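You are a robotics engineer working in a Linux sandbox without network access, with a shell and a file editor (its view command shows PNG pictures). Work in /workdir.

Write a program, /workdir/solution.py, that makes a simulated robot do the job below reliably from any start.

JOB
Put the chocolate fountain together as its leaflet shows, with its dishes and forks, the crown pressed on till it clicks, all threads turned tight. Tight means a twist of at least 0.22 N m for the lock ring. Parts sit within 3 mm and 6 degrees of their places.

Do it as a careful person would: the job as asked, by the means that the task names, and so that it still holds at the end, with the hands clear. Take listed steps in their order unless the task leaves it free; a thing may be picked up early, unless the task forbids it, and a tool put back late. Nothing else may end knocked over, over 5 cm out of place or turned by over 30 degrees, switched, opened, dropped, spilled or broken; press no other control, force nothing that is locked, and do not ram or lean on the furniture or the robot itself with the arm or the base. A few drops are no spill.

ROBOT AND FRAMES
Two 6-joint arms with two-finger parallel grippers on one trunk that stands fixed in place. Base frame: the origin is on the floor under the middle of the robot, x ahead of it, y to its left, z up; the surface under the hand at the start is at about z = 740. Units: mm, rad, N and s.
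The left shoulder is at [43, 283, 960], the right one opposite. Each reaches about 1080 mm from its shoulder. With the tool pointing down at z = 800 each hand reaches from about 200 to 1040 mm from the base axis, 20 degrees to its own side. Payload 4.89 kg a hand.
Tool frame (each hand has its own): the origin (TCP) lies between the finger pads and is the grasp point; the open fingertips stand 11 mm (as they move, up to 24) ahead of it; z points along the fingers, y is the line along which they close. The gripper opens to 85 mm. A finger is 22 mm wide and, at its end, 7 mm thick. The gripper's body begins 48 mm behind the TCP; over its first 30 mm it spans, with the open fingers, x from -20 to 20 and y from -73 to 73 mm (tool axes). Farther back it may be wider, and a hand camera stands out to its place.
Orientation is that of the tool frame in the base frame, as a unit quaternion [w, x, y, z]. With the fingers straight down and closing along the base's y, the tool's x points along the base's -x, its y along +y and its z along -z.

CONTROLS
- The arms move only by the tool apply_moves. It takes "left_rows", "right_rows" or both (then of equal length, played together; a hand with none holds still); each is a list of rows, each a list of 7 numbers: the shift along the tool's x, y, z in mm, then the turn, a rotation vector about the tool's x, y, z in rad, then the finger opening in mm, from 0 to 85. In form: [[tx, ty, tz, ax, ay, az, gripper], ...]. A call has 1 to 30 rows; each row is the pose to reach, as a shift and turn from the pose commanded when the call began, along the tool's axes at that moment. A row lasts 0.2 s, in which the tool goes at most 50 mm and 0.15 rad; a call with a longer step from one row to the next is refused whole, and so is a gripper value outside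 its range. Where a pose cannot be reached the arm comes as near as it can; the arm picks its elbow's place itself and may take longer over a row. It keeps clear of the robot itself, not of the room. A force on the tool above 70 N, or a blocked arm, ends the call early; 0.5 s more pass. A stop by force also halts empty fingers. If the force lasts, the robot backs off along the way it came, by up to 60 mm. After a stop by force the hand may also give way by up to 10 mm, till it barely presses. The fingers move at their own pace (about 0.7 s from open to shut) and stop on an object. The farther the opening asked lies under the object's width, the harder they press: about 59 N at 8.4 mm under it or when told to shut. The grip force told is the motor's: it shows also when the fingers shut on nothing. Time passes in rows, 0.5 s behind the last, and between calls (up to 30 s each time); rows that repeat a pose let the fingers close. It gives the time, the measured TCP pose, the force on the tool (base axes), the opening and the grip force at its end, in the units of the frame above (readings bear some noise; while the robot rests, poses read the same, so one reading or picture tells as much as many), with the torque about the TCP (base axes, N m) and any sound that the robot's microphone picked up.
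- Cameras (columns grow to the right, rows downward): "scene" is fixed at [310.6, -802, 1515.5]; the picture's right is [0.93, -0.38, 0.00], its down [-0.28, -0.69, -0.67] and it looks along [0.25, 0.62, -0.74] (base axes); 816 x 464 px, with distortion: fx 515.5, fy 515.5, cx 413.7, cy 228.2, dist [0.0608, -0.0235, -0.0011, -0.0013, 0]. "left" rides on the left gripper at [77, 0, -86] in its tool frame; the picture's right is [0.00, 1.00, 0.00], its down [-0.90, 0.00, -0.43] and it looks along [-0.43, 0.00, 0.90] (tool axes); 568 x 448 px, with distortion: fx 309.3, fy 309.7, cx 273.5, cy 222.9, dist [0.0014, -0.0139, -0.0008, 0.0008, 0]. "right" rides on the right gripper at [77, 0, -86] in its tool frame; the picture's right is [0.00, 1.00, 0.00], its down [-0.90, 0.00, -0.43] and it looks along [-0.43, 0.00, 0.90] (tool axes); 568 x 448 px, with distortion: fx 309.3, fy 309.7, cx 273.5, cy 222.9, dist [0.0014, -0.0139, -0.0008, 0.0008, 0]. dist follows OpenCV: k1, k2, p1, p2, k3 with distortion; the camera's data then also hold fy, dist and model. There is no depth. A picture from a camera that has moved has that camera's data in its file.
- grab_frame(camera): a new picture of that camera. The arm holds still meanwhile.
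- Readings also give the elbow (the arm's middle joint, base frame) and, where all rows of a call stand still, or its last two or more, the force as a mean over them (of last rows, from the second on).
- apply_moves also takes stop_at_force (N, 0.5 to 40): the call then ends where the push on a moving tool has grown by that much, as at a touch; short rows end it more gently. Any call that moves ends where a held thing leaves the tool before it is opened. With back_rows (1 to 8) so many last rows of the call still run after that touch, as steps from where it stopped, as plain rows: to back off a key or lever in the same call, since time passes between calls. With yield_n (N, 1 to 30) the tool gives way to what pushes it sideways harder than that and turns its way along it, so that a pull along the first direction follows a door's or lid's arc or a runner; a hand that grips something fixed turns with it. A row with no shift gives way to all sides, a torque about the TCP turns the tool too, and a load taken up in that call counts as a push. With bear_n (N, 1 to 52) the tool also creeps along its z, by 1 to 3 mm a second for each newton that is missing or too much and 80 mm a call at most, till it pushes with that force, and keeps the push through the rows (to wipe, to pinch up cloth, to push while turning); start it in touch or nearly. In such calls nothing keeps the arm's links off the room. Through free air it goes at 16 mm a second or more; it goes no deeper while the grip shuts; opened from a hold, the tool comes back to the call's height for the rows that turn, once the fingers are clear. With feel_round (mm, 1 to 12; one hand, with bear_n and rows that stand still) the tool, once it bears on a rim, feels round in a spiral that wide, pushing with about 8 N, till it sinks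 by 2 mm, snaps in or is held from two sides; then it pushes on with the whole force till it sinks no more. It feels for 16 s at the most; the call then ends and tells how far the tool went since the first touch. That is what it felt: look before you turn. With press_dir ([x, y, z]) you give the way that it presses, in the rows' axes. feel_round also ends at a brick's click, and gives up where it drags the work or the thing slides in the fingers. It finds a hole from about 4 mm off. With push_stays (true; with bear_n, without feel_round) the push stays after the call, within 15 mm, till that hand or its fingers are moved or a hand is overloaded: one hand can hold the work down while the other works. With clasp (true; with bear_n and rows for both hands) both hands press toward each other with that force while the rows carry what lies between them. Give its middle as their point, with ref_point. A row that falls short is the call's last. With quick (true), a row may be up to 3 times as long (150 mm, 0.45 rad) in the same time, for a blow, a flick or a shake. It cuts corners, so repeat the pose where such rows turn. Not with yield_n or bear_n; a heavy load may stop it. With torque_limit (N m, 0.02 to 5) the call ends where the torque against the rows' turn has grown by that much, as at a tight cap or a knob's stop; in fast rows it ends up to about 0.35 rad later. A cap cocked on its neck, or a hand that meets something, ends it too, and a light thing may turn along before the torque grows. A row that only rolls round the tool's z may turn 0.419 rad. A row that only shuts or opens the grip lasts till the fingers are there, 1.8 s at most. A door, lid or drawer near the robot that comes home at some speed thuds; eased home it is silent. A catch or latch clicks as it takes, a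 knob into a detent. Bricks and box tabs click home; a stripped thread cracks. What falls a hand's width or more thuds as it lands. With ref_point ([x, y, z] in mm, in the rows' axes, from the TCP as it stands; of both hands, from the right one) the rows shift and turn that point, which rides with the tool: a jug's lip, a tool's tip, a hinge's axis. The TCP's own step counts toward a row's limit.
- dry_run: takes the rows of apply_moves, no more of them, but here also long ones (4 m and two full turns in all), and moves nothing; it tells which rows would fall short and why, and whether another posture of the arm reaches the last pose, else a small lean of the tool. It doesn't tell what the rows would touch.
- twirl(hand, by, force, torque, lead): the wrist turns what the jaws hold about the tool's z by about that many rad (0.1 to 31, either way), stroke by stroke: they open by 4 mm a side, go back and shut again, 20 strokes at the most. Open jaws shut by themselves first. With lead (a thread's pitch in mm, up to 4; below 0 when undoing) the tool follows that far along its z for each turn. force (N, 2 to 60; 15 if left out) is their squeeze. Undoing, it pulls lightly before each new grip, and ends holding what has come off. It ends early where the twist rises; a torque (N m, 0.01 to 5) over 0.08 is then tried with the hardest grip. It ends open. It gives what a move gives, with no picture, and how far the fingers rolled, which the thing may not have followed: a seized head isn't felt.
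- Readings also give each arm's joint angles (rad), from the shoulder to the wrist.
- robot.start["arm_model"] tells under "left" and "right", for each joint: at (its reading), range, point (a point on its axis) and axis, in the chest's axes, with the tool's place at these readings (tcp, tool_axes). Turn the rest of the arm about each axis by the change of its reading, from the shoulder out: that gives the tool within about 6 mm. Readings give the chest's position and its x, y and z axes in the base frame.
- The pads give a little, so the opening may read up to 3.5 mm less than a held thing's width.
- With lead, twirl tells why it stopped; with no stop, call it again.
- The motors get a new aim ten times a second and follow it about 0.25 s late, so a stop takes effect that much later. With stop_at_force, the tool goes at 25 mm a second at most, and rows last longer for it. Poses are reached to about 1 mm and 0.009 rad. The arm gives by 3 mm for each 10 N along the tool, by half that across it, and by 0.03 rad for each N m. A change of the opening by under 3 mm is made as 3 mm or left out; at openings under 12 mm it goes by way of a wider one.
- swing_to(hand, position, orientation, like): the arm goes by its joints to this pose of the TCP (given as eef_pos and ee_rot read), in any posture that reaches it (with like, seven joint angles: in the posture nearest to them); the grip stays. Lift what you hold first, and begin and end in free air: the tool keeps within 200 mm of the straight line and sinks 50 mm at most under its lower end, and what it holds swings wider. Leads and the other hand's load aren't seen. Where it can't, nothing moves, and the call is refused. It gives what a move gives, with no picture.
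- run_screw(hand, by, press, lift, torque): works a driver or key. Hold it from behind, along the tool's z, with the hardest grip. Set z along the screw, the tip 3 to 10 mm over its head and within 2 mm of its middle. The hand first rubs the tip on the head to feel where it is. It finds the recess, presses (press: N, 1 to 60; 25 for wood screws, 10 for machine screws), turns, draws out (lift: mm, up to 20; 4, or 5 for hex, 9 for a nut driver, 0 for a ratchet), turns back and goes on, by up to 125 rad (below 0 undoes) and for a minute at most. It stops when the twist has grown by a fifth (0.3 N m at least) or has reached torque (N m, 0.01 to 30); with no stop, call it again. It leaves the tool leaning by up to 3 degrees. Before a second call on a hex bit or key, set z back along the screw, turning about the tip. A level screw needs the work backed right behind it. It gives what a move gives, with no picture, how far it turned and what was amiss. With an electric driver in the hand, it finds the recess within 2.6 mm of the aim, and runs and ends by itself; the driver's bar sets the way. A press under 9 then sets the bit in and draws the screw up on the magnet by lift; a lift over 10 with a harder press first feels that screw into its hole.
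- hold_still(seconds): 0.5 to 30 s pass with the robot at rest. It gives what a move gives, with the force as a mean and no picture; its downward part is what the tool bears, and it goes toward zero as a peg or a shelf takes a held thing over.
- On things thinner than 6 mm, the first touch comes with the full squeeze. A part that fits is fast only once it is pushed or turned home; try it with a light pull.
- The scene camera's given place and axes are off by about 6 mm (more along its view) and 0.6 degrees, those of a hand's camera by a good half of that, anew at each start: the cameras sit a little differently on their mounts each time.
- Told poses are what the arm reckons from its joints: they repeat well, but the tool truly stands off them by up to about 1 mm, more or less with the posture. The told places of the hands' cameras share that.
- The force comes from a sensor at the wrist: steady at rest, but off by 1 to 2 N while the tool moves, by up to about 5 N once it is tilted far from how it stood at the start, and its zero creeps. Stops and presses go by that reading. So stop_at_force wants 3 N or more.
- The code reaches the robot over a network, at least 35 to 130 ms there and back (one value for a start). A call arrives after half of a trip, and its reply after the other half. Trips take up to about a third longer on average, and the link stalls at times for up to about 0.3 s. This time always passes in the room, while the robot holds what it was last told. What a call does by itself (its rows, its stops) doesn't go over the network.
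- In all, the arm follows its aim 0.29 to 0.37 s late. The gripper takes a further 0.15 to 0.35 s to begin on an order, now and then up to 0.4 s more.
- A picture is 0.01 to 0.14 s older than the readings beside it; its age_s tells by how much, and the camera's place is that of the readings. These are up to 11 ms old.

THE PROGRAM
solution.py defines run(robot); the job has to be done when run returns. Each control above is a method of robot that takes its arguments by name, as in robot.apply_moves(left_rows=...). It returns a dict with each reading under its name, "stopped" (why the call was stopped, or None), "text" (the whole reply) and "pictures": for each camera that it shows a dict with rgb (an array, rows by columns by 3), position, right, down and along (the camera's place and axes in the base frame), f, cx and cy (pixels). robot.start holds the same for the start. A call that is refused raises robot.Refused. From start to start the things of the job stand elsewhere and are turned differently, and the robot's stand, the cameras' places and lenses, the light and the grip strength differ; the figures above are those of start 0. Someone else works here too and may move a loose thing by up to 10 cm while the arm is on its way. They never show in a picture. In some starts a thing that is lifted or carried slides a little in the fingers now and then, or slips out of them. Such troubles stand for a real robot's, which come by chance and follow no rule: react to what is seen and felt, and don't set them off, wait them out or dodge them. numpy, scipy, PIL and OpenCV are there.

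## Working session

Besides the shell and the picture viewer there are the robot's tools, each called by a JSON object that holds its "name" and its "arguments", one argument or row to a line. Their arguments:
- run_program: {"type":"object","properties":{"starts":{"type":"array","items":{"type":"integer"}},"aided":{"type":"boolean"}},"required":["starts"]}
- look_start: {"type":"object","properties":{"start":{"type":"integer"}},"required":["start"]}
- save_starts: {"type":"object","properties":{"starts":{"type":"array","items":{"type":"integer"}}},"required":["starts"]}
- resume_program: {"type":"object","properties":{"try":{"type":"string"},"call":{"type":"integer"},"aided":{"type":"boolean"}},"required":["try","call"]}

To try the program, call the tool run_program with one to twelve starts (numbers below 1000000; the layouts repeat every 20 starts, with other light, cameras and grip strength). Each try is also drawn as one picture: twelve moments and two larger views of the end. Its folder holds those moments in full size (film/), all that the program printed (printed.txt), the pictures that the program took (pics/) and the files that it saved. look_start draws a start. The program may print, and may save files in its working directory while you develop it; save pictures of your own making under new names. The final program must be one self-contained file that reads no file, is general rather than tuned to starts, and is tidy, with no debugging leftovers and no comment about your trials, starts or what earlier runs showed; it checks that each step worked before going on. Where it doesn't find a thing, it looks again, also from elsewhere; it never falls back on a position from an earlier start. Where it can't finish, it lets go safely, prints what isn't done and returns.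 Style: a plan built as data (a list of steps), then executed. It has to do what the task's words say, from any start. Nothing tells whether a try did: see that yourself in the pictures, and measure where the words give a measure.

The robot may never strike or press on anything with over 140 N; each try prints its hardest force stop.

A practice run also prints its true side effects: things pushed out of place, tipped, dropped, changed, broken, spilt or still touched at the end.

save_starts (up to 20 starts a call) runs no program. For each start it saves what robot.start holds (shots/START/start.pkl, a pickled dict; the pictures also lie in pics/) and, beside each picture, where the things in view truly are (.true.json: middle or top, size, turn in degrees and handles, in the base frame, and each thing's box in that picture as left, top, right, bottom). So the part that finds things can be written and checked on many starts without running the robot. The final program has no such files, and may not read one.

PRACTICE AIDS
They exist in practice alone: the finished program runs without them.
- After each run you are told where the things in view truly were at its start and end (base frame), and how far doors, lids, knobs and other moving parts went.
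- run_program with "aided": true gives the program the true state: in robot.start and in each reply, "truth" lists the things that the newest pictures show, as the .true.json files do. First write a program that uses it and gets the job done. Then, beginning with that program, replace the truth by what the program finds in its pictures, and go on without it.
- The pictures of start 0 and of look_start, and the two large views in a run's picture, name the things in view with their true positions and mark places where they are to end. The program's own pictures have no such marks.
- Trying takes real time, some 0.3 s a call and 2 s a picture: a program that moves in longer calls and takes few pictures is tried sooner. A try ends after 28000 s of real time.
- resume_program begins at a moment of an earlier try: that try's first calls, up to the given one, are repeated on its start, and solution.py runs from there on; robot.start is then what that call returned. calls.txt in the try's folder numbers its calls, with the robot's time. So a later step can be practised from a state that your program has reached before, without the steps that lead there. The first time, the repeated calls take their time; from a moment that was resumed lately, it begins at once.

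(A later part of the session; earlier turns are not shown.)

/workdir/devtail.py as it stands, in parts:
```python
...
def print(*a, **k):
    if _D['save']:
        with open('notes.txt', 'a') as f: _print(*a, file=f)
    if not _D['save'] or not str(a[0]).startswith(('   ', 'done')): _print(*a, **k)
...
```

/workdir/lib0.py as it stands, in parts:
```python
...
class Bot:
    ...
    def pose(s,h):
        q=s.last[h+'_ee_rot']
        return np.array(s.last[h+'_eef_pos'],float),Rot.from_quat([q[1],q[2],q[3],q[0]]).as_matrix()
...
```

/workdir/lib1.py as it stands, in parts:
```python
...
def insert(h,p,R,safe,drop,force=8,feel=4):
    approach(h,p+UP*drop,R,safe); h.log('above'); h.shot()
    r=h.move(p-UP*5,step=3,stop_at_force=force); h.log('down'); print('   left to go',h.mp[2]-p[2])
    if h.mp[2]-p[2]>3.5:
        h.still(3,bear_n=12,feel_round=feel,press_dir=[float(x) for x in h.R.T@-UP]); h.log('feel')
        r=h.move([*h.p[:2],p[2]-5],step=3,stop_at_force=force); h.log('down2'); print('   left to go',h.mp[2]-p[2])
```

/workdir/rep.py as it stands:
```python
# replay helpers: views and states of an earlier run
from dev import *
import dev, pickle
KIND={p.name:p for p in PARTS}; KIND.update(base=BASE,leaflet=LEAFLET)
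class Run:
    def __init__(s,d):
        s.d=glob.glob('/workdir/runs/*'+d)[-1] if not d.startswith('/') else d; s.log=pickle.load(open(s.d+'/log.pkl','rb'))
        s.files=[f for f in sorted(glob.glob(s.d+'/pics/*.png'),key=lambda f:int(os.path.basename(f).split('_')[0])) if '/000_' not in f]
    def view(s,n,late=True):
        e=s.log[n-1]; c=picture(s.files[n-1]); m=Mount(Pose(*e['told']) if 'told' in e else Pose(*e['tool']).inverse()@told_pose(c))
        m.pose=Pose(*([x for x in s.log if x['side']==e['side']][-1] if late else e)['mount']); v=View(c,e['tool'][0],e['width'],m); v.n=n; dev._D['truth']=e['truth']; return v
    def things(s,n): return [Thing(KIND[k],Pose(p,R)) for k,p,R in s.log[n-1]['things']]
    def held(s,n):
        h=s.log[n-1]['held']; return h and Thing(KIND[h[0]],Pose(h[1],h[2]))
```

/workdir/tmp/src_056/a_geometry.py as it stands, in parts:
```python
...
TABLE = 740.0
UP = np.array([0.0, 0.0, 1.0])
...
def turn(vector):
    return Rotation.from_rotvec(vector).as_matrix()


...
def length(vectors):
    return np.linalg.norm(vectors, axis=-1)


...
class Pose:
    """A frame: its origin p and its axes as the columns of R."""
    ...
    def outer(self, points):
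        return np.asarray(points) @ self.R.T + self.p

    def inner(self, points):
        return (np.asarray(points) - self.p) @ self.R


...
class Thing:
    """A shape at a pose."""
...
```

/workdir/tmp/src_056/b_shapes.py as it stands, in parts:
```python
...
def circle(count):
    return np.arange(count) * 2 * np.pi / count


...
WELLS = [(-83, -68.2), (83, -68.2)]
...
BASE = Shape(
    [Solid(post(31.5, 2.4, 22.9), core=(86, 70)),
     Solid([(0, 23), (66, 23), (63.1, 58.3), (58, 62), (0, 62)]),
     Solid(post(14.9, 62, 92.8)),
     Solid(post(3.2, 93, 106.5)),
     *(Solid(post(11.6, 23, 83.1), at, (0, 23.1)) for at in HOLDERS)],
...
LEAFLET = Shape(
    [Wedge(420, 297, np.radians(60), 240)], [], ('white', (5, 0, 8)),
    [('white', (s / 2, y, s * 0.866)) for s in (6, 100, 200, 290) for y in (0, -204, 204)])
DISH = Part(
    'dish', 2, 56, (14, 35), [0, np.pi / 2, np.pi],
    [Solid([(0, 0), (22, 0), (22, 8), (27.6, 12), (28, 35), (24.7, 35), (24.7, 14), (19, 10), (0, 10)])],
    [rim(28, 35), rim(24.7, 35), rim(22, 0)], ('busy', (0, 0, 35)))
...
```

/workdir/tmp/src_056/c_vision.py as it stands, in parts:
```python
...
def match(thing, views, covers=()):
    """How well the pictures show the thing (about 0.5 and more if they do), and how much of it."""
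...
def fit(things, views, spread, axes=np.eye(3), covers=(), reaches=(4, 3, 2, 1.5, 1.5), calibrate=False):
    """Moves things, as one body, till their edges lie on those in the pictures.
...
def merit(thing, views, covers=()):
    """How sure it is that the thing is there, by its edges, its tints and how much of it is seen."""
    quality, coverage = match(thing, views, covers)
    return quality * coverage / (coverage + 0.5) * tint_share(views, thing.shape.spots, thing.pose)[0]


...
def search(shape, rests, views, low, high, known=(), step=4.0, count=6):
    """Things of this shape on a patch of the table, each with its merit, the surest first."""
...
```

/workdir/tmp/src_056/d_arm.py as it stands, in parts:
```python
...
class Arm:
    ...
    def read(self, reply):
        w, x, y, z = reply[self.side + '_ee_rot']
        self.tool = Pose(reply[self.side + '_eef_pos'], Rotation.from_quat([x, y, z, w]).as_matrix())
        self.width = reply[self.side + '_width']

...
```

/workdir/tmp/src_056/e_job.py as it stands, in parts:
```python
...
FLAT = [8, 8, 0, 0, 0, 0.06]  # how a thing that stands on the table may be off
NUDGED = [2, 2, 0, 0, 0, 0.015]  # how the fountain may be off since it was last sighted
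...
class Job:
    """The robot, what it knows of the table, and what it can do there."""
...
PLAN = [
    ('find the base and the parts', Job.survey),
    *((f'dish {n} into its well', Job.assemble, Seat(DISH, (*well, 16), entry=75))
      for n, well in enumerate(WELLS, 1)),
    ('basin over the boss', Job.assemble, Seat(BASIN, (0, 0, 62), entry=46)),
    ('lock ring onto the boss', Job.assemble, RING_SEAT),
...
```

```bash
cd /workdir && cp tmp/solution_final_056.py solution.py; sed -n 1,75p runs/058_start450/notes.txt | cut -c1-260; ls runs/058_start450/pics | grep -v json | head -30 | tr '\n' ' '; cat src/c_vision.py
```

```text
    base [0.28, 0.08, 0.06, 0.02]
    leaflet 0.36 [ 796.7 -218.7  740. ] True
    leaflet 0.34 [790.4 594.2 740. ] True
    leaflet 0.1 [1067.4 -236.2  740. ] False
    leaflet 0.1 [990.2 221.  740. ] False
    leaflet 0.09 [994.4 430.4 740. ] False
    leaflet 0.09 [969.6 -13.4 740. ] False
    calibrated (0.6384360840629641, 5.580802798043248) [ 566.5 -103.4  740. ] [ 1.7  1.6 -6.2]
    leaflet 0.41 [ 804.1 -215.7  740. ] True
    leaflet 0.4 [796.8 600.9 740. ] True
    leaflet 0.13 [ 807.5 -345.7  740. ] False
    leaflet 0.11 [993.9 224.1 740. ] False
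    leaflet 0.11 [1000.  -597.6  740. ] False
    leaflet 0.09 [988.   26.9 740. ] False
    calibrated (0.6352950056121016, 6.1745513883730325) [ 566.5 -103.5  740. ] [ 1.5 -0.3 -7.9]
    leaflet 0.51 [ 802.3 -215.6  740. ] True
    leaflet 0.42 [796.8 601.2 740. ] True
    leaflet 0.22 [ 805.3 -346.   740. ] False
    leaflet 0.2 [798.8 -47.5 740. ] False
    leaflet 0.12 [990.8 225.2 740. ] False
    leaflet 0.09 [ 997.6 -596.5  740. ] False
    found dish 0.51 [ 347.8 -206.5  757.5] 0.0 | err [-0.2 -0.5  0.5] tilt 0 0.0
    found basin 0.5 [547.6 113.2 755.7] 0.0 | err [-0.4  0.2 -0.3] tilt 0 0.0
    found dish 0.49 [ 602.8 -480.3  757.5] 0.0 | err [-0.2  0.7  0.5] tilt 0 0.0
    found lock ring 0.45 [ 498.2 -566.8  746.7] 0.0 | err [ 0.2  0.2 -0.3] tilt 0 0.0
    found medium tier 0.45 [ 706.2 -316.9  756. ] 0.0 | err [ 0.2  0.1 -0. ] tilt 0 0.0
    found large tier 0.42 [810.8 108.  757. ] 0.0 | err [-0.2  0.  -0. ] tilt 0 0.0
    found crown 0.4 [ 689.6 -608.1  752.4] 0.0 | err [ 0.6 -0.1  0.4] tilt 0 0.0
    found fork 0.38 [ 611.6 -307.4  746.3] 1.57 | err [-0.4  0.6  0.3] tilt 90 90.0
    found fork 0.36 [ 503.9 -389.   746.3] 1.57 | err [-0.1 -0.   0.3] tilt 90 90.0
    found small tier 0.36 [ 707.9 -472.1  755. ] 0.0 | err [-0.1 -0.1 -0. ] tilt 0 0.0
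    found fork 0.36 [ 565.3 -364.8  746.3] 1.57 | err [0.3 0.2 0.3] tilt 90 90.0
    found fork 0.35 [ 398.4 -343.5  746.3] 1.57 | err [ 0.4 -0.5  0.3] tilt 90 90.0
    found tower 0.34 [ 724.5 -110.6  805.8] 0.0 | err [ 0.5  0.4 -0.2] tilt 0 0.0
    found auger 0.28 [671.1  46.9 797. ] 0.0 | err [ 0.1 -0.1  0. ] tilt 0 0.0
done: find the base and the parts
    choice 0.08 right [ 602.8 -480.3  757.5] [-0.3 -0.   0. ]
    sight dish 0.48 [-0.1  0.3 -0. ] [(0.48, array([-0.1,  0.3, -0. ]))] | err [-0.3  1.   0.5] tilt 0 0.0 #17
    sight dish 0.42 [-0.3  0.4 -0. ] [(0.41, array([-0.3,  0.3, -0. ]))] | err [-0.6  1.4  0.5] tilt 0 0.0 #18
    grip 55.1 56.0 [0.7 0.1 0. ]
    load [0.59, 0.57, 0.55, 0.47, 0.55] moved [-0.5  0.4  0.1] [0.  0.1 0. ] | err [-0.1  0.7  0.1] tilt 0 0.3 #19
    fountain 0.59 0.37 [-0.1  0.4  0. ] 0.1
    said t=140 [496.7 -22.  795.6] w 55.1 F [0.5, -0.6, -0.4] ['stopped in row 22 (right hand): the force on the tool changed by as much as was asked; ']
    down [0.9 0.5 5.7]
    said t=158 [494.8 -22.9 789.5] w 54.7 F [-1.8, -3.5, 8.8] ['the right tool went since the first touch: [-1.9, -0.8, -0.4]']
    said t=159 [494.3 -22.7 789.5] w 54.7 F [0.9, -0.9, 1.7] ['stopped in row 2 (right hand): the force on the tool changed by as much as was asked; ']
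    down [-1.1 -0.8 -0.4]
    check dish [0.75, 0.75] [-1.1 -0.8 -0.6] 1.4 | err [ 0.5  0.5 -0.1] tilt 0 1.4 #20
done: dish 1 into its well
    choice 0.2 right [ 347.8 -206.5  757.5] [ 0.3 -0.   0. ]
    sight dish 0.45 [-0.   0.3 -0. ] [(0.46, array([-0.1,  0.3,  0. ]))] | err [-0.2 -0.2  0.5] tilt 0 0.0 #21
    sight dish 0.39 [-0.1 -0.1 -0. ] [(0.41, array([-0.1, -0.1,  0. ]))] | err [-0.3 -0.2  0.5] tilt 0 0.0 #22
    grip 55.9 56.0 [0.1 0.5 0.7]
    load [0.6, 0.58, 0.55, 0.57, 0.55] moved [-0.2  0.4  0. ] [-0.  0.  0.] | err [-0.2  0.7 -0.4] tilt 0 0.2 #23
    fountain 0.52 0.37 [-0.9 -0.7  0. ] 0.3
    said t=183 [ 499.8 -189.6  790.4] w 55.9 F [0.4, -1.0, 2.2] ['stopped in row 23 (right hand): the force on the tool changed by as much as was asked; ']
    down [-0.6 -0.4 -0.1]
    down [-0.6 -0.4 -0.1]
    check dish [0.73, 0.73] [ 0.   0.2 -0.4] 0.4 | err [-0.1  1.1  0.1] tilt 0 0.4 #24
done: dish 2 into its well
    choice 0.44 right [547.6 113.2 755.7] [ 1.3 -0.  -0.4]
    sight basin 0.34 [ 0.4  0.1 -0. ] [(0.34, array([0.3, 0.1, 0. ]))] | err [-0.   0.3 -0.3] tilt 0 0.0 #25
    sight basin 0.3 [0.  0.5 0. ] [(0.29, array([0. , 0.5, 0. ]))] | err [ 0.   0.8 -0.3] tilt 0 0.0 #26
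    grip 3.0 3.2 [-0.2 -0.5 -0.1]
    load [0.25, 0.4, 0.4, 0.28, 0.41] moved [4.6 0.8 0.9] [ 0.6 -0.1  0.1] | err [ 1.4  0.3 -1.4] tilt 0 0.5 #27
    fountain 0.58 0.36 [ 0.1 -0.   0. ] -0.0
    load [0.44, 0.42, 0.37, 0.43, 0.31] moved [ 0.1  0.4 -0.5] [-0.2 -0.1 -0.6] | err [ 1.   0.7 -0.1] tilt 1 0.0 #28
    fountain 0.6 0.36 [-0.2  0.1  0. ] 0.0
    said t=213 [496.  -79.8 837.2] w 3.0 F [-0.3, -0.8, 1.3] ['stopped in row 16 (right hand): the force on the tool changed by as much as was asked; ']
    down [ 1.3  0.6 -0.9]
    down [ 1.3  0.6 -0.9]
    check basin [0.48, 0.54] [ 0.  -0.1 -0.3] 0.7 | err [-0.8  0.2 -0.5] tilt 0 0.7 #29
done: basin over the boss
    choice 0.59 right [ 498.2 -566.8  746.7] [-0.5 -0.   0. ]
    sight lock ring 0.43 [-0.1  0.6  0. ] [(0.44, array([-0.1,  0.6,  0. ]))] | err [ 0.2  0.8 -0.3] tilt 0 0.0 #30
000_left.png 000_right.png 000_scene.png 003_left.png 006_left.png 008_left.png 011_left.png 014_left.png 016_left.png 019_left.png 022_left.png 026_right.png 028_right.png 031_right.png 033_right.png 036_right.png 038_right.png 041_right.png 044_right.png 047_right.png 050_right.png 055_right.png 064_right.png 066_right.png 070_right.png 075_right.png 081_right.png 083_right.png 086_right.png 091_right.png # ---------------------------------------------------------------- the gripper

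def fingertip(opening):
    """How far the fingertips stand ahead of the TCP."""
    return np.interp(opening, [0, 13, 30, 45, 56, 70, 85], [24, 24.3, 23.7, 21.6, 19.8, 16.4, 11])


def gripper_boxes(opening):
    """The fingers' links and the palm in the tool frame, each as a centre pose and half sizes."""
    y, z = opening / 2, fingertip(opening)
    knuckle = np.interp(opening, [0, 85], [56, 66])
    links = [((y + 3.75, z - 38), (y + 3.75, z), 11, 3.75),
             ((y + 10, z - 38), (y + 9, z - 14), 9, 4.5),
             ((y + 28, z - 54), (y + 9, z - 31), 13.5, 7),
             ((12.7, -77), (y + 11, z - 40), 19.5, 6.5),
             ((knuckle, -92), (y + 25, z - 45), 13.5, 6.5),
             ((15, -100), (15, -49), 18, 15)]
    boxes = []
    for (start, end, width, thickness), side in itertools.product(links, (-1, 1)):
        start, end = np.array([[0, side * start[0], start[1]], [0, side * end[0], end[1]]])
        along = unit(end - start)
        boxes.append((Pose((start + end) / 2, np.c_[[1, 0, 0], np.cross(along, [1, 0, 0]), along]),
                      np.array([width, thickness, length(end - start) / 2])))
    return boxes


# ---------------------------------------------------------------- seeing

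def ramp(values, low, high):
    return np.clip((values - low) / (high - low), 0, 1)


def blur(image, sigma):
    return cv2.GaussianBlur(image, (0, 0), sigma)


def told_pose(picture):
    axes = np.array([picture['right'], picture['down'], picture['along']], float).T
    return Pose(picture['position'], turn(turn_vector(axes)))


class Mount:
    """How a camera is told to sit on its tool, and how it truly sits in that told frame."""

    def __init__(self, told):
        self.told, self.pose = told, Pose()


class View:
    """One picture of a hand camera, made ready for matching.

    The camera is placed by the arm's reading of the TCP, so that pictures and moves share one frame.
    """

    def __init__(self, picture, tcp, opening, mount):
        self.tool = Pose(tcp, told_pose(picture).R @ mount.told.R.T)
        self.told, self.mount = self.tool @ mount.told, mount
        self.focus = np.array([picture['f'], picture.get('fy', picture['f'])], float)
        self.centre = np.array([picture['cx'], picture['cy']], float)
        self.size = np.array(picture['rgb'].shape[1::-1])
        matrix = np.r_[np.c_[np.diag(self.focus), self.centre], [UP]]
        maps = cv2.initUndistortRectifyMap(matrix, np.array(picture.get('dist', [0.0] * 5), float), None,
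                                           matrix, tuple(map(int, self.size)), cv2.CV_32FC1)
        rgb = cv2.remap(np.asarray(picture['rgb'], np.float32), *maps, cv2.INTER_CUBIC,
                        borderMode=cv2.BORDER_REPLICATE).clip(0, 255)
        self.rgb = rgb.astype(np.uint8) if _D['keep'] or _D['n'] > 15 else None  #dev
        image = blur(rgb, 0.7)
        self.image = (image * 64).astype(np.int16)
        self.free_depth = self._hand_depth(opening)
        self.noise, self.fields = self._edge_fields(image)
        self.tints = self._tints(image)

    @property
    def camera(self):
        return self.told @ self.mount.pose

    def _hand_depth(self, opening):
        """For each pixel, how far the camera sees before its own hand is in the way."""
        u, v = np.meshgrid(np.arange(1.5, self.size[0], 4), np.arange(1.5, self.size[1], 4))
        camera = self.tool.inverse() @ self.camera
        rays = np.dstack([(np.dstack([u, v]) - self.centre) / self.focus, np.ones_like(u)]) @ camera.R.T
        depth = np.full(u.shape, np.inf)
        for box, half in gripper_boxes(opening):
            ends = np.sort([(side * (half + 1) - box.inner(camera.p)) / (rays @ box.R + 1e-9)
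                            for side in (-1, 1)], 0)
            enter, leave = ends[0].max(-1), ends[1].min(-1)
            depth = np.where((enter < leave) & (enter > 0), np.minimum(depth, enter), depth)
        depth = cv2.erode(np.minimum(depth, 1e4).astype(np.int16), np.ones((3, 3)))
        depth = cv2.resize(depth, tuple(map(int, self.size)), interpolation=cv2.INTER_NEAREST)
        depth[:3] = depth[-3:] = depth[:, :3] = depth[:, -3:] = 0
        return depth

    def _edge_fields(self, image):
        """The grain, and at three blurs each pixel's edge strength (up to 127) along twice its normal's angle."""
        gain = 60 / (blur(image, 2.5) + 25)
        dx, dy = (cv2.Sobel(image, cv2.CV_32F, *order, scale=1 / 8) * gain for order in ((1, 0), (0, 1)))
        energy = (dx * dx + dy * dy).mean(2)
        noise = max(np.sqrt(np.percentile(energy[self.free_depth > 500], 30)), 0.25)
        scale = cv2.dilate(energy, np.ones((3, 3))) + 0.1 * blur(energy, 3) + (2 * noise + 0.9) ** 2
        doubled = np.dstack([(dx * dx - dy * dy).mean(2), 2 * (dx * dy).mean(2)]) / scale[..., None]
        fields = [np.round(127 * blur(doubled, sigma)).astype(np.int8) for sigma in (0.5, 1.2, 3.0)]
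        return noise, [field.reshape(-1, 2).T.copy() for field in fields]

    def _tints(self, image):
        """For each tint, how far (up to 255) each pixel has it."""
        red, green, blue = np.moveaxis(np.log(image + 8), -1, 0)
        grey = (np.abs(red - green) < 0.2) & (np.abs(green - blue) < 0.25) & (self.free_depth > 500)
        grey &= green > np.percentile(green, 20)
        warm, yellow, light = (a - (np.median(a[grey]) if grey.any() else 0)
                               for a in (red - green, green - blue, green))
        colour, ridge = np.hypot(warm, yellow), cv2.morphologyEx(light, cv2.MORPH_TOPHAT, np.ones((13, 13)))
        return {name: (tint * 255).astype(np.uint8) for name, tint in {
            'red': ramp(warm, 0.3, 0.55) * ramp(yellow - 0.45 * warm, 0.12, -0.02),
            'orange': ramp(warm, 0.25, 0.45) * ramp(yellow, 0.15, 0.3),
            'dark': ramp(light, -0.25, -0.55) * ramp(warm, 0.45, 0.25),
            'white': ramp(cv2.dilate(light, np.ones((5, 5))), 0.0, 0.25) * ramp(colour, 0.3, 0.2),
            'gleam': cv2.dilate(ramp(ridge, 0.08, 0.2), np.ones((3, 3))),
            'grey': ramp(colour, 0.4, 0.25),
            'busy': np.hypot(*self.fields[1]).reshape(light.shape) > 38,
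        }.items()}

    def _rays(self, points):
        """For points of the base frame: their pixels' columns and rows, and their depths."""
        camera = self.camera
        x, y, z = camera.R.T @ points.reshape(-1, 3).T - (camera.p @ camera.R)[:, None]
        z = np.maximum(z, 1.0)
        return [row.reshape(points.shape[:-1]) for row in
                (x / z * self.focus[0] + self.centre[0], y / z * self.focus[1] + self.centre[1], z)]

    def project(self, points):
        return np.stack(self._rays(points)[:2], -1)

    def locate(self, points):
        """Flat pixel indices of points, and which of them the camera can see."""
        u, v, depth = self._rays(points)
        width, height = self.size
        index = (v + 0.5).clip(0, height - 1).astype(int) * width + (u + 0.5).clip(0, width - 1).astype(int)
        return index, (depth > 20) & (depth < self.free_depth.take(index))

    def tangents(self, points, directions):
        return unit(self.project(points + directions * 0.1) - self.project(points))

    def agreement(self, points, tangents, level):
        """How well the picture shows an edge along each tangent (-1 to 1), and where it can tell."""
        index, seen = self.locate(points)
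        u, v = np.moveaxis(tangents, -1, 0)
        first, second = (field.take(index) for field in self.fields[level])
        return (first * ((v * v - u * u) / 127) - second * (2 * u * v / 127)) * seen, seen

    def edges_of(self, thing, covers=()):
        """Points and directions of a thing's edges that are in sight, and their share of all."""
        eye = self.camera.p
        if not self.locate(thing.pose.outer(thing.shape.hull[::9]))[1].any():
            return np.zeros((0, 3)), np.zeros((0, 3)), 0.0
        edges = thing.shape.edges_from(thing.pose.inner(eye))
        points, directions = thing.pose.outer(edges[:, :3]), edges[:, 3:] @ thing.pose.R.T
        seen = self.locate(points)[1]
        sight = thing.middle + np.outer(np.linspace(0, 1, 30), eye - thing.middle)
        covers = [cover for cover in covers if cover is not thing
                  and length(sight - cover.middle).min() < cover.shape.reach + thing.shape.reach]
        if covers:
            seen[seen] = unhidden(points[seen], eye, lambda p: distance_to(covers, p))
        return points[seen], directions[seen], seen.mean()

    def without(self, things):
        """This view, less the edges that the things account for."""
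        mask = np.ones(self.size[::-1], np.int8)
        for thing in things:
            points, directions, _ = self.edges_of(thing, things)
            strokes = self.project(points[:, None] + directions[:, None] * [[-2], [2]])
            cv2.polylines(mask, list(strokes.round().astype(np.int32)), False, 0, 4)
        view = copy.copy(self)
        view.fields = [field * mask.ravel() for field in self.fields]
        return view

    def nearest_edges(self, pixels, tangents, reach):
        """Offsets across each tangent to the likeliest edge within reach, and whether there is one."""
        normals = tangents[:, ::-1] * [-1, 1]
        steps = np.arange(-reach - 1, reach + 1.01, 0.25)
        across = pixels[:, None] + normals[:, None] * steps[:, None]
        profile = np.mean([cv2.remap(self.image, (across + tangents[:, None] * side).astype(np.float32), None,
                                     cv2.INTER_LINEAR, borderMode=cv2.BORDER_REPLICATE)
                           for side in (-1.5, 0, 1.5)], 0)
        profile *= 60 / (profile.mean(1, keepdims=True) + 25 * 64)
        slope, steps = length(profile[:, 4:] - profile[:, :-4]) / np.sqrt(3), steps[2:-2]
        inner, enough = slope[:, 1:-1], 1.5 * self.noise + 0.6
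        merit = np.minimum(inner, 5 * enough) * (inner >= slope[:, 2:]) * (inner >= slope[:, :-2])
        best = (merit * np.exp(-0.5 * (steps[1:-1] / reach) ** 2)).argmax(1) + 1
        peak = slope[np.arange(len(best)), best]
        weights = np.maximum(slope - 0.6 * peak[:, None], 0) * (np.abs(steps - steps[best, None]) < 1.3)
        return normals, weights @ steps / (weights.sum(1) + 1e-9), merit.max(1) > enough


def match(thing, views, covers=()):
    """How well the pictures show the thing (about 0.5 and more if they do), and how much of it."""
    total = coverage = 0.0
    for view in views:
        points, directions, share = view.edges_of(thing, covers)
        if len(points):
            total += share * view.agreement(points, view.tangents(points, directions), 0)[0].mean()
            coverage += share
    return total / max(coverage, 1e-6), coverage


def likeliest(motions, thing, view, covers=(), doubt=0.0):
    """The motions, sorted by how well the picture would show the thing's edges after each.

    Each millimetre that a motion shifts an edge counts against it by doubt.
    """
    points, directions, _ = view.edges_of(thing, covers)
    if not len(points):
        return [Pose()]
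    points, directions = (rows[::len(rows) // 150 + 1] for rows in (points, directions))
    places, turns = np.array([m.p for m in motions]), np.array([m.R.T for m in motions])
    moved = places[:, None] + points @ turns
    support = view.agreement(moved, view.tangents(moved, directions @ turns), 1)[0].mean(1)
    return [motions[i] for i in np.argsort(doubt * length(moved - points).max(1) - support)]


def fit(things, views, spread, axes=np.eye(3), covers=(), reaches=(4, 3, 2, 1.5, 1.5), calibrate=False):
    """Moves things, as one body, till their edges lie on those in the pictures.

    spread tells how far they may be off: three shifts along the given axes and three turns about
    them. With calibrate, the cameras' mounts are fitted too.
    """
    mounts = list({id(view.mount): view.mount for view in views}.values()) if calibrate else []
    spread = np.r_[spread, np.tile([2.5, 2.5, 2.5, 0.004, 0.004, 0.004], len(mounts))] + 1e-6
    moved = np.zeros(len(spread))
    for reach in reaches:
        pivot, rows, offsets = things[0].middle, [np.zeros((0, len(spread)))], [np.zeros(0)]
        for view, thing in itertools.product(views, things):
            points, directions, _ = view.edges_of(thing, [*covers, *things])
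            if len(points) < 5:
                continue
            camera, pixels = view.camera, view.project(points)
            normals, offset, found = view.nearest_edges(pixels, view.tangents(points, directions), reach)
            local, scaled = camera.inner(points), normals * view.focus
            slopes = np.c_[scaled, -(scaled * local[:, :2]).sum(1) / local[:, 2]] / local[:, 2:]
            world, row = slopes @ camera.R.T, np.zeros((len(points), len(spread)))
            row[:, :6] = np.c_[world @ axes, np.cross(points - pivot, world) @ axes]
            if calibrate:
                first = 6 + 6 * mounts.index(view.mount)
                row[:, first:first + 6] = -np.c_[slopes, np.cross(local, slopes)]
            rows.append(row[found])
            offsets.append(offset[found])
        rows, offsets, step = np.vstack(rows), np.concatenate(offsets), np.zeros(len(spread))
        for _ in range(4):
            weights = 0.5 / (1 + ((offsets - rows @ step) / (reach / 3)) ** 2)
            step = np.linalg.solve(rows.T @ (rows * weights[:, None]) + np.diag(spread ** -2),
                                   rows.T @ (offsets * weights) - moved / spread ** 2)
        moved += step
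        motion = Pose(pivot + axes @ step[:3], turn(axes @ step[3:6])) @ Pose(-pivot)
        for thing in things:
            thing.pose = motion @ thing.pose
        for mount, change in zip(mounts, step[6:].reshape(-1, 6)):
            mount.pose = mount.pose @ Pose(change[:3], turn(change[3:]))


def tint_share(views, spots, pose, shifts=np.zeros((1, 3)), slack=0):
    """How far the pictures show the spots' tints, for the pose moved by each of the shifts."""
    total, count = np.full(len(shifts), 1e-3), np.full(len(shifts), 1e-3)
    for view, (name, spot) in itertools.product(views, spots):
        tint = cv2.dilate(view.tints[name], np.ones((slack, slack))) if slack else view.tints[name]
        index, seen = view.locate(pose.outer(spot) + shifts)
        total += tint.ravel()[index] / 255 * seen
        count += seen
    return total / count * ((count > 0.5) | (not spots))


def merit(thing, views, covers=()):
    """How sure it is that the thing is there, by its edges, its tints and how much of it is seen."""
    quality, coverage = match(thing, views, covers)
    return quality * coverage / (coverage + 0.5) * tint_share(views, thing.shape.spots, thing.pose)[0]


class Relief:
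    """The height of the known things over a patch of the table, for finding parts that fell on them."""

    def __init__(self, things, low, high):
        self.low = low - 150
        grid = lattice(*(np.arange(a, b, 2) for a, b in zip(self.low, high + 150)), [TABLE + 240])
        tops = grid.reshape(-1, 3)
        drops = free_run(tops, np.tile(-UP, (len(tops), 1)), tops[:, 2] - TABLE, lambda p: distance_to(things, p))
        heights = np.maximum(tops[:, 2] - drops, TABLE).reshape(grid.shape[:2]).astype(np.float32)
        self.narrowed, self.widened = cv2.erode(heights, np.ones((3, 3))), cv2.dilate(heights, np.ones((5, 5)))

    def perches(self, part, rest, places):
        """Of the places, raised onto the things, those where a part in this pose would be propped up.

        A small lean needs no known prop: the part may have pushed a fork under itself as it fell.
        """
        hull = rest.outer(part.hull[np.linspace(0, len(part.hull) - 1, 150).astype(int)])
        cells = sum(np.round(xy / 2).astype(int) @ [self.narrowed.shape[1], 1]
                    for xy in (places[:, None, :2] - self.low, hull[:, :2]))
        heights, ground = (self.narrowed.take(cells) - hull[:, 2]).max(1), self.widened.take(cells)
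        near = heights[:, None] + hull[:, 2] - ground < 4
        ahead = (hull - rest.outer(part.middle))[:, :2] @ unit(rest.axis[:2])
        propped = (near & (ahead > -3)).any(1) & (near & (ahead < 3)).any(1) & (ground > TABLE).any(1)
        return np.c_[places[:, :2], heights][propped | (abs(rest.lean - part.tilts[0]) < 0.5)]


def scan(shape, rests, views, low, high, taken, step, level, count, relief):
    """Tries a shape in its resting poses all over a patch of the table, or of its relief; gives the likeliest."""
    grid = lattice(*(np.arange(a, b, step) for a, b in zip(low, high)), [TABLE]).reshape(-1, 3)
    trials, sieved = [], {}
    for rest in rests:
        mark = rest.outer(shape.mark[1])
        key = tuple(mark.round())
        if relief or key not in sieved:
            places = relief.perches(shape, rest, grid) if relief else grid
            places = places[distance_to(taken, places + mark) > 0]
            sieved[key] = places[tint_share(views, [shape.mark], rest, places, slack=27) > 0.6]
        tinted = tint_share(views, shape.spots, rest, sieved[key])
        places, tinted = sieved[key][tinted > 0.5], tinted[tinted > 0.5]
        cells = np.floor(places[:, :2] / 70) @ [1000, 1]
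        for cell in np.unique(cells):
            here = places[cells == cell]
            pose, shifts = rest + here.mean(0), here - here.mean(0)
            total, coverage = np.zeros(len(here)), np.full(len(here), 0.5)
            for view in views:
                if view.locate(pose.outer(shape.hull[::len(shape.hull) // 20]))[1].mean() > 0.1:
                    edges = shape.sketch_from(pose.inner(view.camera.p))
                    points = pose.outer(edges[:, :3])
                    tangents = view.tangents(points, edges[:, 3:] @ pose.R.T)
                    values, seen = view.agreement(points + shifts[:, None], tangents, level)
                    total += values.mean(1)
                    coverage += seen.mean(1)
            scores = total / coverage * tinted[cells == cell]
            trials += [(scores[i], pose + shifts[i]) for i in np.argsort(-scores)[:3]]
    things, apart = [], max(4 * step, shape.radius / 2)
    for _, pose in sorted(trials, key=lambda trial: -trial[0]):
        thing = Thing(shape, pose)
        if len(things) < count and all(length(thing.middle - other.middle) > apart for other in things):
            things.append(thing)
    return things


def settle(thing, views, covers, reaches):
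    """Fits a thing that rests on the table."""
    fit([thing], views, [10, 10, 0, 0, 0, 0.1 if 0.1 < thing.pose.lean < 3 else 1], covers=covers, reaches=reaches)


def search(shape, rests, views, low, high, known=(), step=4.0, count=6):
    """Things of this shape on a patch of the table, each with its merit, the surest first."""
    coarse = shape in (BASE, LEAFLET)
    found = []
    for thing in scan(shape, rests, views, low, high, known, step, 2 if coarse else 1, count, None):
        settle(thing, views, known, (8, 5, 3, 2) if coarse else (3, 3, 2, 1.5))
        if not any(overlap(thing, other) for other in known):
            found.append((merit(thing, views, known), thing))
    return sorted(found, key=lambda entry: -entry[0])


def search_perched(part, views, low, high, known):
    """Like search, for a part that lies on the known things or leans against them."""
    rests = part.rests(np.arange(0, max(2.3, *part.tilts), 6 / part.reach))
    bare = [view.without(known) for view in views]
    found = []
    for thing in scan(part, rests, bare, low, high, known, 5, 1, 24, Relief(known, low, high)):
        fit([thing], views, [5, 5, 5, 0.15, 0.15, 0.15], covers=known, reaches=(6, 4, 4, 3, 3, 2, 1.5, 1.5))
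        hull = thing.pose.outer(part.hull)
        if distance_to(known, hull).min() > -5 and hull[:, 2].min() > TABLE - 3:
            found.append((0.9 * merit(thing, bare, known), thing))
    return found


def overlap(thing, other):
    """Whether two things would take the same room on the table."""
    if thing.shape is LEAFLET or other.shape in (BASE, LEAFLET):
        return (other.distance(thing.pose.outer(thing.shape.hull[::7])) < -3).mean() > 0.03
    first, second = (t.pose.outer(np.outer(np.linspace(0.1, 0.9, 9), UP) * t.shape.height)[:, :2]
                     for t in (thing, other))
    return length(first[:, None] - second).min() < 0.6 * (thing.shape.radius + other.shape.radius)


class Cloud:
    """An obstacle made of balls of one radius."""

    def __init__(self, centres, radius):
        self.tree, self.radius = cKDTree(np.vstack([centres, [[0, 0, -1e4]]])), radius

    def distance(self, points):
        reach = self.tree.query(points, distance_upper_bound=FAR + self.radius)[0]
        return np.minimum(reach - self.radius, FAR)


def colour_votes(views, points):
    """In how many of the pictures each point looks coloured, and in how many grey."""
    coloured, grey = np.zeros((2, *points.shape[:-1]))
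    for view in views:
        index, seen = view.locate(points)
        tinted = cv2.erode(view.tints['grey'], np.ones((5, 5))).ravel()[index] < 128
        coloured += seen & tinted
        grey += seen & ~tinted
    return coloured, grey


def around(point, reach):
    """The corners of a square patch of the table."""
    return point[:2] + np.array([[-reach], [reach + 0.1]])


def lattice(*axes):
    return np.stack(np.meshgrid(*axes, indexing='ij'), -1).astype(float)


def find_front(views):
    """The x from which on the grey table top is seen, and not the floor."""
    points = lattice(range(250, 450, 5), range(-400, 400, 20), [TABLE])
    coloured, grey = (votes.sum((1, 2)) for votes in colour_votes(views, points))
    return points[grey <= coloured, 0, 0, 0].max(initial=250) + 15


def find_clutter(views, known, low, high):
    """Other things on the table: the room that looks coloured from every side and is no part."""
    cells = lattice(np.arange(low[0], high[0], 9), np.arange(low[1], high[1], 9), TABLE + np.arange(6, 160, 10))
    coloured, grey = colour_votes(views, cells)
    solid = (coloured >= 2) & (grey <= 0.2 * coloured)
    solid[solid] = distance_to(known, cells[solid]) > 14
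    return Cloud(cells[np.logical_and.accumulate(solid, -1)], 6)
```

```bash
cd /workdir && python3 - <<'E'
import glob,re
rows=[]
for f in sorted(glob.glob('runs/0[3-5]*/notes.txt')):
    L=open(f).read().split('\n')
    for i,l in enumerate(L):
        if 'since the first touch' in l or 'feel' in l:
            part=next((re.search(r'sight (\w+( tier| ring)?)',x).group(1) for x in L[i::-1] if ' sight ' in x),'?')
            prev=next(x for x in L[i::-1] if x.startswith('    down'))
            nxt=next((x for x in L[i:] if x.startswith('    down')),'')
            t0=next(int(re.search(r't=(\d+)',x).group(1)) for x in L[i-1::-1] if 'said t=' in x)
            t1=int(re.search(r't=(\d+)',l).group(1))
            rows.append((part,f.split('/')[1],prev.strip(),t1-t0,l[l.index("['") if "['" in l else 0:][-70:],nxt.strip()))
for r in sorted(rows): print(*r)
print(len(glob.glob('runs/0[3-5]*/notes.txt')))
E
sed -n 1,400p src/b_shapes.py | grep -n "Part(" -A4 | head -90; grep -n "class Part" -A45 src/b_shapes.py
```

```text
crown 055_start430 down [1.3 0.4 9.9] 17 ['the right tool went since the first touch: [0.0, 0.6, -0.2]'] down [1.5 0.9 1.8]
dish 040_start388 down [-0.   0.6  5.5] 3 r is held from two sides; the commanded pose is now the measured one'] down [ 0.1  0.5 -0.3]
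dish 053_start419 down [ 0.1 -0.5  5.4] 18 ['the right tool went since the first touch: [-2.4, -0.1, 0.4]'] down [-0.8 -0.6 -0.3]
dish 055_start431 down [0.5 0.5 5.2] 6 r is held from two sides; the commanded pose is now the measured one'] down [-0.  -0.6  0.2]
dish 055_start432 down [0.8 0.6 6.3] 7 r is held from two sides; the commanded pose is now the measured one'] down [-1.  -0.1  0.1]
dish 055_start438 down [ 0.3 -0.6  5.2] 3 r is held from two sides; the commanded pose is now the measured one'] down [-0.5 -0.5  0.2]
dish 058_start450 down [0.9 0.5 5.7] 18 ['the right tool went since the first touch: [-1.9, -0.8, -0.4]'] down [-1.1 -0.8 -0.4]
lock ring 054_start425 down [ 0.4  0.2 26.5] 3 r is held from two sides; the commanded pose is now the measured one'] down [-0.3 -0.2  6.3]
lock ring 055_start432 down [ 0.9 -0.5 26.3] 8 r is held from two sides; the commanded pose is now the measured one'] down [-0.5  0.   5.8]
small tier 050_start312 down [ 0.4  0.  32.4] 17 ['the left tool went since the first touch: [-0.1, 0.5, -1.7]'] down [ 0.1  0.1 -1. ]
47
3:class Part(Shape):
4-    """A kind of loose part, with its axis along z and its foot at z = 0.
5-
6-    width: what lies between the pads that hold it; band: the heights that the pads may cover;
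7-    tilts: the leans of its axis in which it can rest on the table, the usual one first.
--
44:    return Part(name, 1, 2 * outer, (foot + 2, top), tilts, [solid],
45-                [rim(*dome[0]), rim(outer, top), rim(inner, top)], ('busy', (0, 0, top)))
46-
47-
48-WELLS = [(-83, -68.2), (83, -68.2)]
--
65:DISH = Part(
66-    'dish', 2, 56, (14, 35), [0, np.pi / 2, np.pi],
67-    [Solid([(0, 0), (22, 0), (22, 8), (27.6, 12), (28, 35), (24.7, 35), (24.7, 14), (19, 10), (0, 10)])],
68-    [rim(28, 35), rim(24.7, 35), rim(22, 0)], ('busy', (0, 0, 35)))
69:BASIN = Part(
70-    'basin', 1, 3.2, (13, 31), [0],
71-    [Solid([(15.7, 0), (63, 0), (76.5, 31.5), (73, 31.5), (61.3, 3), (15.7, 3)])],
72-    [rim(76.5, 31.5), rim(72.2, 30.3), rim(61.3, 3.3), rim(15.7, 3)], ('busy', (0, 0, 3)))
73:RING = Part(
74-    'lock ring', 1, 51, (3, 14), [0],
75-    [Solid([(16.3, 0), (25.7, 0.5), (25.5, 13.4), (15.2, 13.4), (15, 1.3)])], [rim(15.2, 13.4)],
76-    ('dark', (0, 0, 7)), ring_of('dark', 20, 14))
77:AUGER = Part(
78-    'auger', 1, 21.6, (78, 106), [0, np.pi / 2],
79-    [Solid([(0, 0), (10.7, 0), (10.7, 15.3), (4, 15.3), (4, 111), (2.5, 114), (0, 114)]), Flight(11, 16, 19, 105, 2)],
80-    [rim(10.7, 15.3)], ('busy', (0, 0, 60)), [('grey', (0, 0, z)) for z in (8, 30, 50, 70)])
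81:TOWER = Part(
82-    'tower', 1, 29.6, (104, 131), [0, 1.66],
83-    [Solid([(19, 0), (22.8, 0), (22.8, 40), (19.8, 40), (19.8, 70.5), (17.1, 70.5), (17.1, 100),
84-            (14.9, 100), (14.8, 131.7), (11.4, 131.7), (11.4, 30)])],
85-    [rim(22.8, 40), rim(19.8, 70.5), rim(17.1, 100), rim(14.8, 131.7), rim(11.4, 131.7)],
--
90:CROWN = Part(
91-    'crown', 1, 47.6, (12, 32), [0, 1.39, np.pi],
92-    [Solid([(15, 0), (19.5, 0), (19.5, 18.6), (23.7, 24.8), (21.1, 24.8), (11.8, 15), (11.8, 10), (15, 10)])],
93-    [rim(23.7, 24.8), rim(11.8, 15)], ('red', (0, 0, 20)), ring_of('red', 18, 21))
94:FORK = Part(
95-    'fork', 4, 12.4, (94, 114), [np.pi / 2],
96-    [Solid([(0, 0), (1.3, 18), (1.3, 41), (3, 47), (3, 56), (6.3, 56), (6.3, 129.5), (4.8, 132), (0, 132)])],
97-    [rim(6.3, 56, spacing=1), rim(4.8, 132, spacing=1)],
98-    ('orange', (0, 0, 94)),
3:class Part(Shape):
4-    """A kind of loose part, with its axis along z and its foot at z = 0.
5-
6-    width: what lies between the pads that hold it; band: the heights that the pads may cover;
7-    tilts: the leans of its axis in which it can rest on the table, the usual one first.
8-    """
9-
10-    def __init__(self, name, count, width, band, tilts, *looks):
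11-        super().__init__(*looks)
12-        self.name, self.count, self.width, self.band, self.tilts = name, count, width, band, tilts
13-        self.round = not any(isinstance(solid, Flight) for solid in self.solids)
14-
15-    def rests(self, tilts):
16-        """Poses on a table at z = 0, with the mark over the origin."""
17-        for tilt in tilts:
18-            tipped = turn([0, tilt, 0])
19-            origin = -tipped @ self.mark[1] * [1, 1, 0] - UP * (self.hull @ tipped[2]).min()
20-            headings = 1 + int(np.sin(tilt) * (12 + 1.5 * self.reach))
21-            spins = 1 if self.round else 10 if headings == 1 else 3
22-            for heading, spin in itertools.product(circle(headings), circle(spins)):
23-                yield Pose(R=turn(UP * heading)) @ Pose(origin, tipped @ turn(UP * spin))
24-
25-
26-def circle(count):
27-    return np.arange(count) * 2 * np.pi / count
28-
29-
30-def post(radius, low, high):
31-    return [(0, low), (radius, low), (radius, high), (0, high)]
32-
33-
34-def ring_of(tint, radius, z):
35-    return [(tint, (radius * np.cos(a), radius * np.sin(a), z)) for a in circle(4)]
36-
37-
38-def tier(name, dome, inner, tilts):
39-    """A dome, given from its edge inward, with a collar 12 mm high on top."""
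40-    outer, foot = dome[-1]
41-    top = foot + 12
42-    under = [(r - 2.5, max(z - 2.5, 0)) for r, z in reversed(dome[:-2])]
43-    solid = Solid(dome + [(outer, top), (inner, top), (inner, foot - 2)] + under)
44-    return Part(name, 1, 2 * outer, (foot + 2, top), tilts, [solid],
45-                [rim(*dome[0]), rim(outer, top), rim(inner, top)], ('busy', (0, 0, top)))
46-
47-
48-WELLS = [(-83, -68.2), (83, -68.2)]
```

```bash
cd /workdir && cat > tmp/r450.py <<'E'
import sys; sys.path.insert(0,'/workdir')
from rep import *
R=Run('058_start450')
v0=R.view(19); m=v0.mount
def V(n,op): return view(f'/workdir/runs/057_start450/pics/{n:03d}_right.png',m,op)
base0=[t for t in R.things(19) if t.shape is BASE][0]
print('base',base0.pose.p,np.degrees(np.arctan2(base0.pose.R[1,0],base0.pose.R[0,0])))
for name,views in (('first',[V(64,78)]),('round',[V(67,85),V(69,85)]),('hunt',[V(72,85),V(74,85)])):
    for label,spread,reaches in (('nudged',NUDGED,(4,3,2,1.5,1.5)),('wide',FLAT,(16,16,10,6,4,3,2,1.5,1.5)),('mid',FLAT,(10,8,6,4,3,2,1.5,1.5))):
        b=Thing(BASE,base0.pose); t=time.time(); fit([b],views,spread,reaches=reaches)
        seat=b.pose.outer([*WELLS[0],16])
        d=Thing(DISH,Pose(seat)); fit([d],views,[1.5,1.5,1.5,.015,.015,0],covers=[b])
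        print(name,label,b.pose.p,round(np.degrees(np.arctan2(b.pose.R[1,0],b.pose.R[0,0])),1),np.round(match(b,views),2),'seat',seat,'dish',d.pose.p-seat,np.round(match(d,views,[b]),2),round(time.time()-t,1))
E
python3 tmp/r450.py
```

```text
base [ 566.5 -103.5  740. ] -88.53607433844688
first nudged [ 564.5 -105.1  740. ] -87.1 [0.6 0.6] seat [492.1 -25.7 756. ] dish [ 0.7  0.6 -0.5] [0.8 1. ] 0.3
first wide [ 564.4 -105.1  740. ] -87.0 [0.6 0.6] seat [492.  -25.8 756. ] dish [ 0.7  0.6 -0.5] [0.8 1. ] 0.5
first mid [ 564.4 -105.1  740. ] -87.0 [0.6 0.6] seat [492.  -25.8 756. ] dish [ 0.8  0.6 -0.5] [0.8 1. ] 0.2
round nudged [ 564.4 -105.3  740. ] -87.2 [0.6 1.4] seat [492.2 -25.8 756. ] dish [-0.   0.7 -0.8] [0.6 1.9] 0.4
round wide [ 564.3 -105.3  740. ] -87.1 [0.6 1.4] seat [492.1 -25.8 756. ] dish [ 0.1  0.7 -0.8] [0.6 1.9] 1.0
round mid [ 564.3 -105.3  740. ] -87.1 [0.6 1.4] seat [492.1 -25.8 756. ] dish [ 0.   0.7 -0.8] [0.6 1.9] 0.8
hunt nudged [ 564.2 -105.4  740. ] -87.1 [0.6 1.9] seat [491.9 -25.9 756. ] dish [ 0.4  0.6 -0.5] [0.6 1.8] 0.4
hunt wide [ 564.2 -105.4  740. ] -87.1 [0.6 1.9] seat [491.9 -25.9 756. ] dish [ 0.4  0.6 -0.5] [0.6 1.8] 1.0
hunt mid [ 564.2 -105.4  740. ] -87.1 [0.6 1.9] seat [491.9 -25.9 756. ] dish [ 0.4  0.6 -0.5] [0.6 1.8] 0.6
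```

```bash
cd /workdir && cat >> tmp/r450.py <<'E'
print('--- joint fit, as the program does')
for foot in ([492.7,-25.2,756],[493.2,-24.6,756],[492.2,-25.5,756]):
    b=Thing(BASE,base0.pose); d=Thing(DISH,Pose(foot)); first=[V(64,78)]; views=[V(67,85),V(69,85)]
    fit([d],first,[1.5,1.5,1.5,.015,.015,0],covers=[b]); print('first off',d.pose.p-b.pose.outer([*WELLS[0],16]))
    d0=d.pose
    fit([b,d],views,NUDGED); fit([d],views,[1.5,1.5,1.5,.015,.015,0],covers=[b])
    print(' joint',b.pose.p,np.round(match(b,views),2),'off',d.pose.p-b.pose.outer([*WELLS[0],16]))
    b=Thing(BASE,base0.pose); d=Thing(DISH,d0)
    fit([b],views,NUDGED,covers=[d]); fit([d],views,[1.5,1.5,1.5,.015,.015,0],covers=[b])
    print(' apart',b.pose.p,np.round(match(b,views),2),'off',d.pose.p-b.pose.outer([*WELLS[0],16]))
E
python3 tmp/r450.py | sed -n '/---/,$p'
```

```text
--- joint fit, as the program does
first off [-3.4 -2.9 -0.5]
 joint [ 565.9 -103.9  740. ] [0.3 1.4] off [-3.4 -2.5 -0.8]
 apart [ 564.4 -105.3  740. ] [0.6 1.4] off [ 0.   0.6 -0.8]
first off [-3.3 -2.8 -0.5]
 joint [ 565.9 -103.9  740. ] [0.3 1.4] off [-3.4 -2.5 -0.8]
 apart [ 564.4 -105.3  740. ] [0.6 1.4] off [ 0.1  0.6 -0.8]
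first off [-3.4 -2.8 -0.5]
 joint [ 565.9 -103.9  740. ] [0.3 1.4] off [-3.4 -2.5 -0.8]
 apart [ 564.4 -105.3  740. ] [0.6 1.4] off [ 0.   0.6 -0.8]
```

```bash
cd /workdir && nproc && cat > tmp/recl.py <<'E'
import sys,re; sys.path.insert(0,'/workdir')
from rep import *
from multiprocessing import Pool
SEATS=[s[2] for s in PLAN if s[1] is Job.assemble]
def one(d):
    out=[]
    try: R=Run(d)
    except Exception as e: return out
    for l in open(d+'/notes.txt'):
        m=re.match(r'    check (.*?) \[.*#(\d+)',l)
        if not m: continue
        n=int(m.group(2)); v=R.view(n,late=False); T=R.things(n)
        base=T[0]; F=[t for t in T[1:] if t.shape is not LEAFLET and (np.abs(base.pose.inner(t.middle)[:2])<[120,105]).all() and t.pose.p[2]>TABLE+8]
        k=len(F)-1
        if k<0 or SEATS[k].part.name!=m.group(1): continue
        thing=F[-1]; rest=[base]+F[:-1]
        spread=lambda s:[1.5,1.5,1.5,.015,.015,0 if s.part.round else .3]
        # offset with and without refitting the rest
        g=Thing(thing.shape,thing.pose); fit([g],[v],spread(SEATS[k]),covers=rest); off0=g.pose.p-base.pose.outer(SEATS[k].foot)
        p0=base.pose; fit(rest,[v],NUDGED,covers=[thing]); off1=g.pose.p-base.pose.outer(SEATS[k].foot)
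        res=[]
        for j,cov in ((k,rest),(k+1,rest+[thing])):
            if j>=len(SEATS): res.append((0,0,0)); continue
            s=SEATS[j]; best=[]
            for spin in circle(1 if s.part.round else 8):
                t=Thing(s.part,Pose(base.pose.outer(s.foot)+UP*s.proud*0.7,turn(UP*spin))); fit([t],[v],spread(s),covers=cov)
                best.append((merit(t,[v],cov),*match(t,[v],cov)))
            res.append(max(best))
        out.append((d[-12:],k,length(off0[:2]),length(off1[:2]),length(base.pose.p-p0.p),res))
    return out
if __name__=='__main__':
    with Pool(4) as p: rows=sum(p.map(one,sorted(glob.glob('/workdir/runs/05[3458]_*'))),[])
    pickle.dump(rows,open('/workdir/tmp/recl.pkl','wb'))
    for k,s in enumerate(SEATS):
        r=[x for x in rows if x[1]==k]; f=[x[5][1] for x in rows if x[1]==k-1]
        a=np.array([x[2:5] for x in r]); t=np.array([x[5][0] for x in r]); f=np.array(f or [(0,0,0)])
        print('%-12s n=%d off before mean %.2f max %.2f | after mean %.2f max %.2f | moved max %.2f | true merit min %.2f med %.2f q min %.2f | false merit max %.2f q max %.2f cov %.2f'%(s.part.name,len(r),a[:,0].mean(),a[:,0].max(),a[:,1].mean(),a[:,1].max(),a[:,2].max(),t[:,0].min(),np.median(t[:,0]),t[:,1].min(),f[:,0].max(),f[:,1].max(),np.median(f[:,2])))
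E
OMP_NUM_THREADS=1 OPENBLAS_NUM_THREADS=1 timeout 570 python3 tmp/recl.py
```

```text
2
dish         n=25 off before mean 0.50 max 1.36 | after mean 0.51 max 0.94 | moved max 1.08 | true merit min 0.45 med 0.49 q min 0.68 | false merit max 0.00 q max 0.00 cov 0.00
dish         n=25 off before mean 0.56 max 1.11 | after mean 0.65 max 1.58 | moved max 1.95 | true merit min 0.47 med 0.49 q min 0.71 | false merit max 0.05 q max 0.23 cov 0.24
basin        n=25 off before mean 0.66 max 1.15 | after mean 0.64 max 1.12 | moved max 0.63 | true merit min 0.28 med 0.31 q min 0.46 | false merit max 0.10 q max 0.20 cov 0.47
lock ring    n=50 off before mean 0.36 max 0.82 | after mean 0.27 max 0.87 | moved max 0.64 | true merit min 0.13 med 0.21 q min 0.23 | false merit max 0.03 q max 0.15 cov 0.78
auger        n=25 off before mean 0.39 max 0.81 | after mean 0.36 max 0.76 | moved max 0.58 | true merit min 0.20 med 0.25 q min 0.29 | false merit max 0.05 q max 0.08 cov 0.86
tower        n=27 off before mean 0.49 max 1.26 | after mean 0.39 max 1.26 | moved max 0.90 | true merit min 0.00 med 0.29 q min 0.00 | false merit max 0.06 q max 0.09 cov 0.98
large tier   n=25 off before mean 0.73 max 1.35 | after mean 0.69 max 1.24 | moved max 0.85 | true merit min 0.21 med 0.25 q min 0.50 | false merit max 0.33 q max 0.54 cov 0.77
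medium tier  n=25 off before mean 0.52 max 1.81 | after mean 0.60 max 1.77 | moved max 1.19 | true merit min 0.19 med 0.23 q min 0.35 | false merit max 0.06 q max 0.11 cov 0.55
small tier   n=25 off before mean 0.75 max 1.61 | after mean 0.73 max 1.63 | moved max 0.58 | true merit min 0.21 med 0.25 q min 0.35 | false merit max 0.04 q max 0.07 cov 0.77
crown        n=25 off before mean 0.53 max 1.24 | after mean 0.57 max 1.42 | moved max 0.51 | true merit min 0.27 med 0.30 q min 0.49 | false merit max 0.03 q max 0.23 cov 0.95
fork         n=25 off before mean 0.97 max 1.80 | after mean 0.97 max 1.93 | moved max 0.90 | true merit min 0.19 med 0.27 q min 0.48 | false merit max 0.03 q max 0.32 cov 0.75
fork         n=25 off before mean 0.94 max 2.67 | after mean 0.81 max 2.29 | moved max 0.86 | true merit min 0.15 med 0.23 q min 0.44 | false merit max 0.05 q max 0.16 cov 0.57
fork         n=25 off before mean 0.95 max 2.21 | after mean 1.01 max 2.09 | moved max 1.13 | true merit min 0.20 med 0.27 q min 0.43 | false merit max 0.07 q max 0.31 cov 0.01
fork         n=123 off before mean 1.14 max 2.15 | after mean 1.30 max 2.30 | moved max 1.37 | true merit min 0.00 med 0.19 q min 0.35 | false merit max 0.02 q max 0.12 cov 0.54
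```

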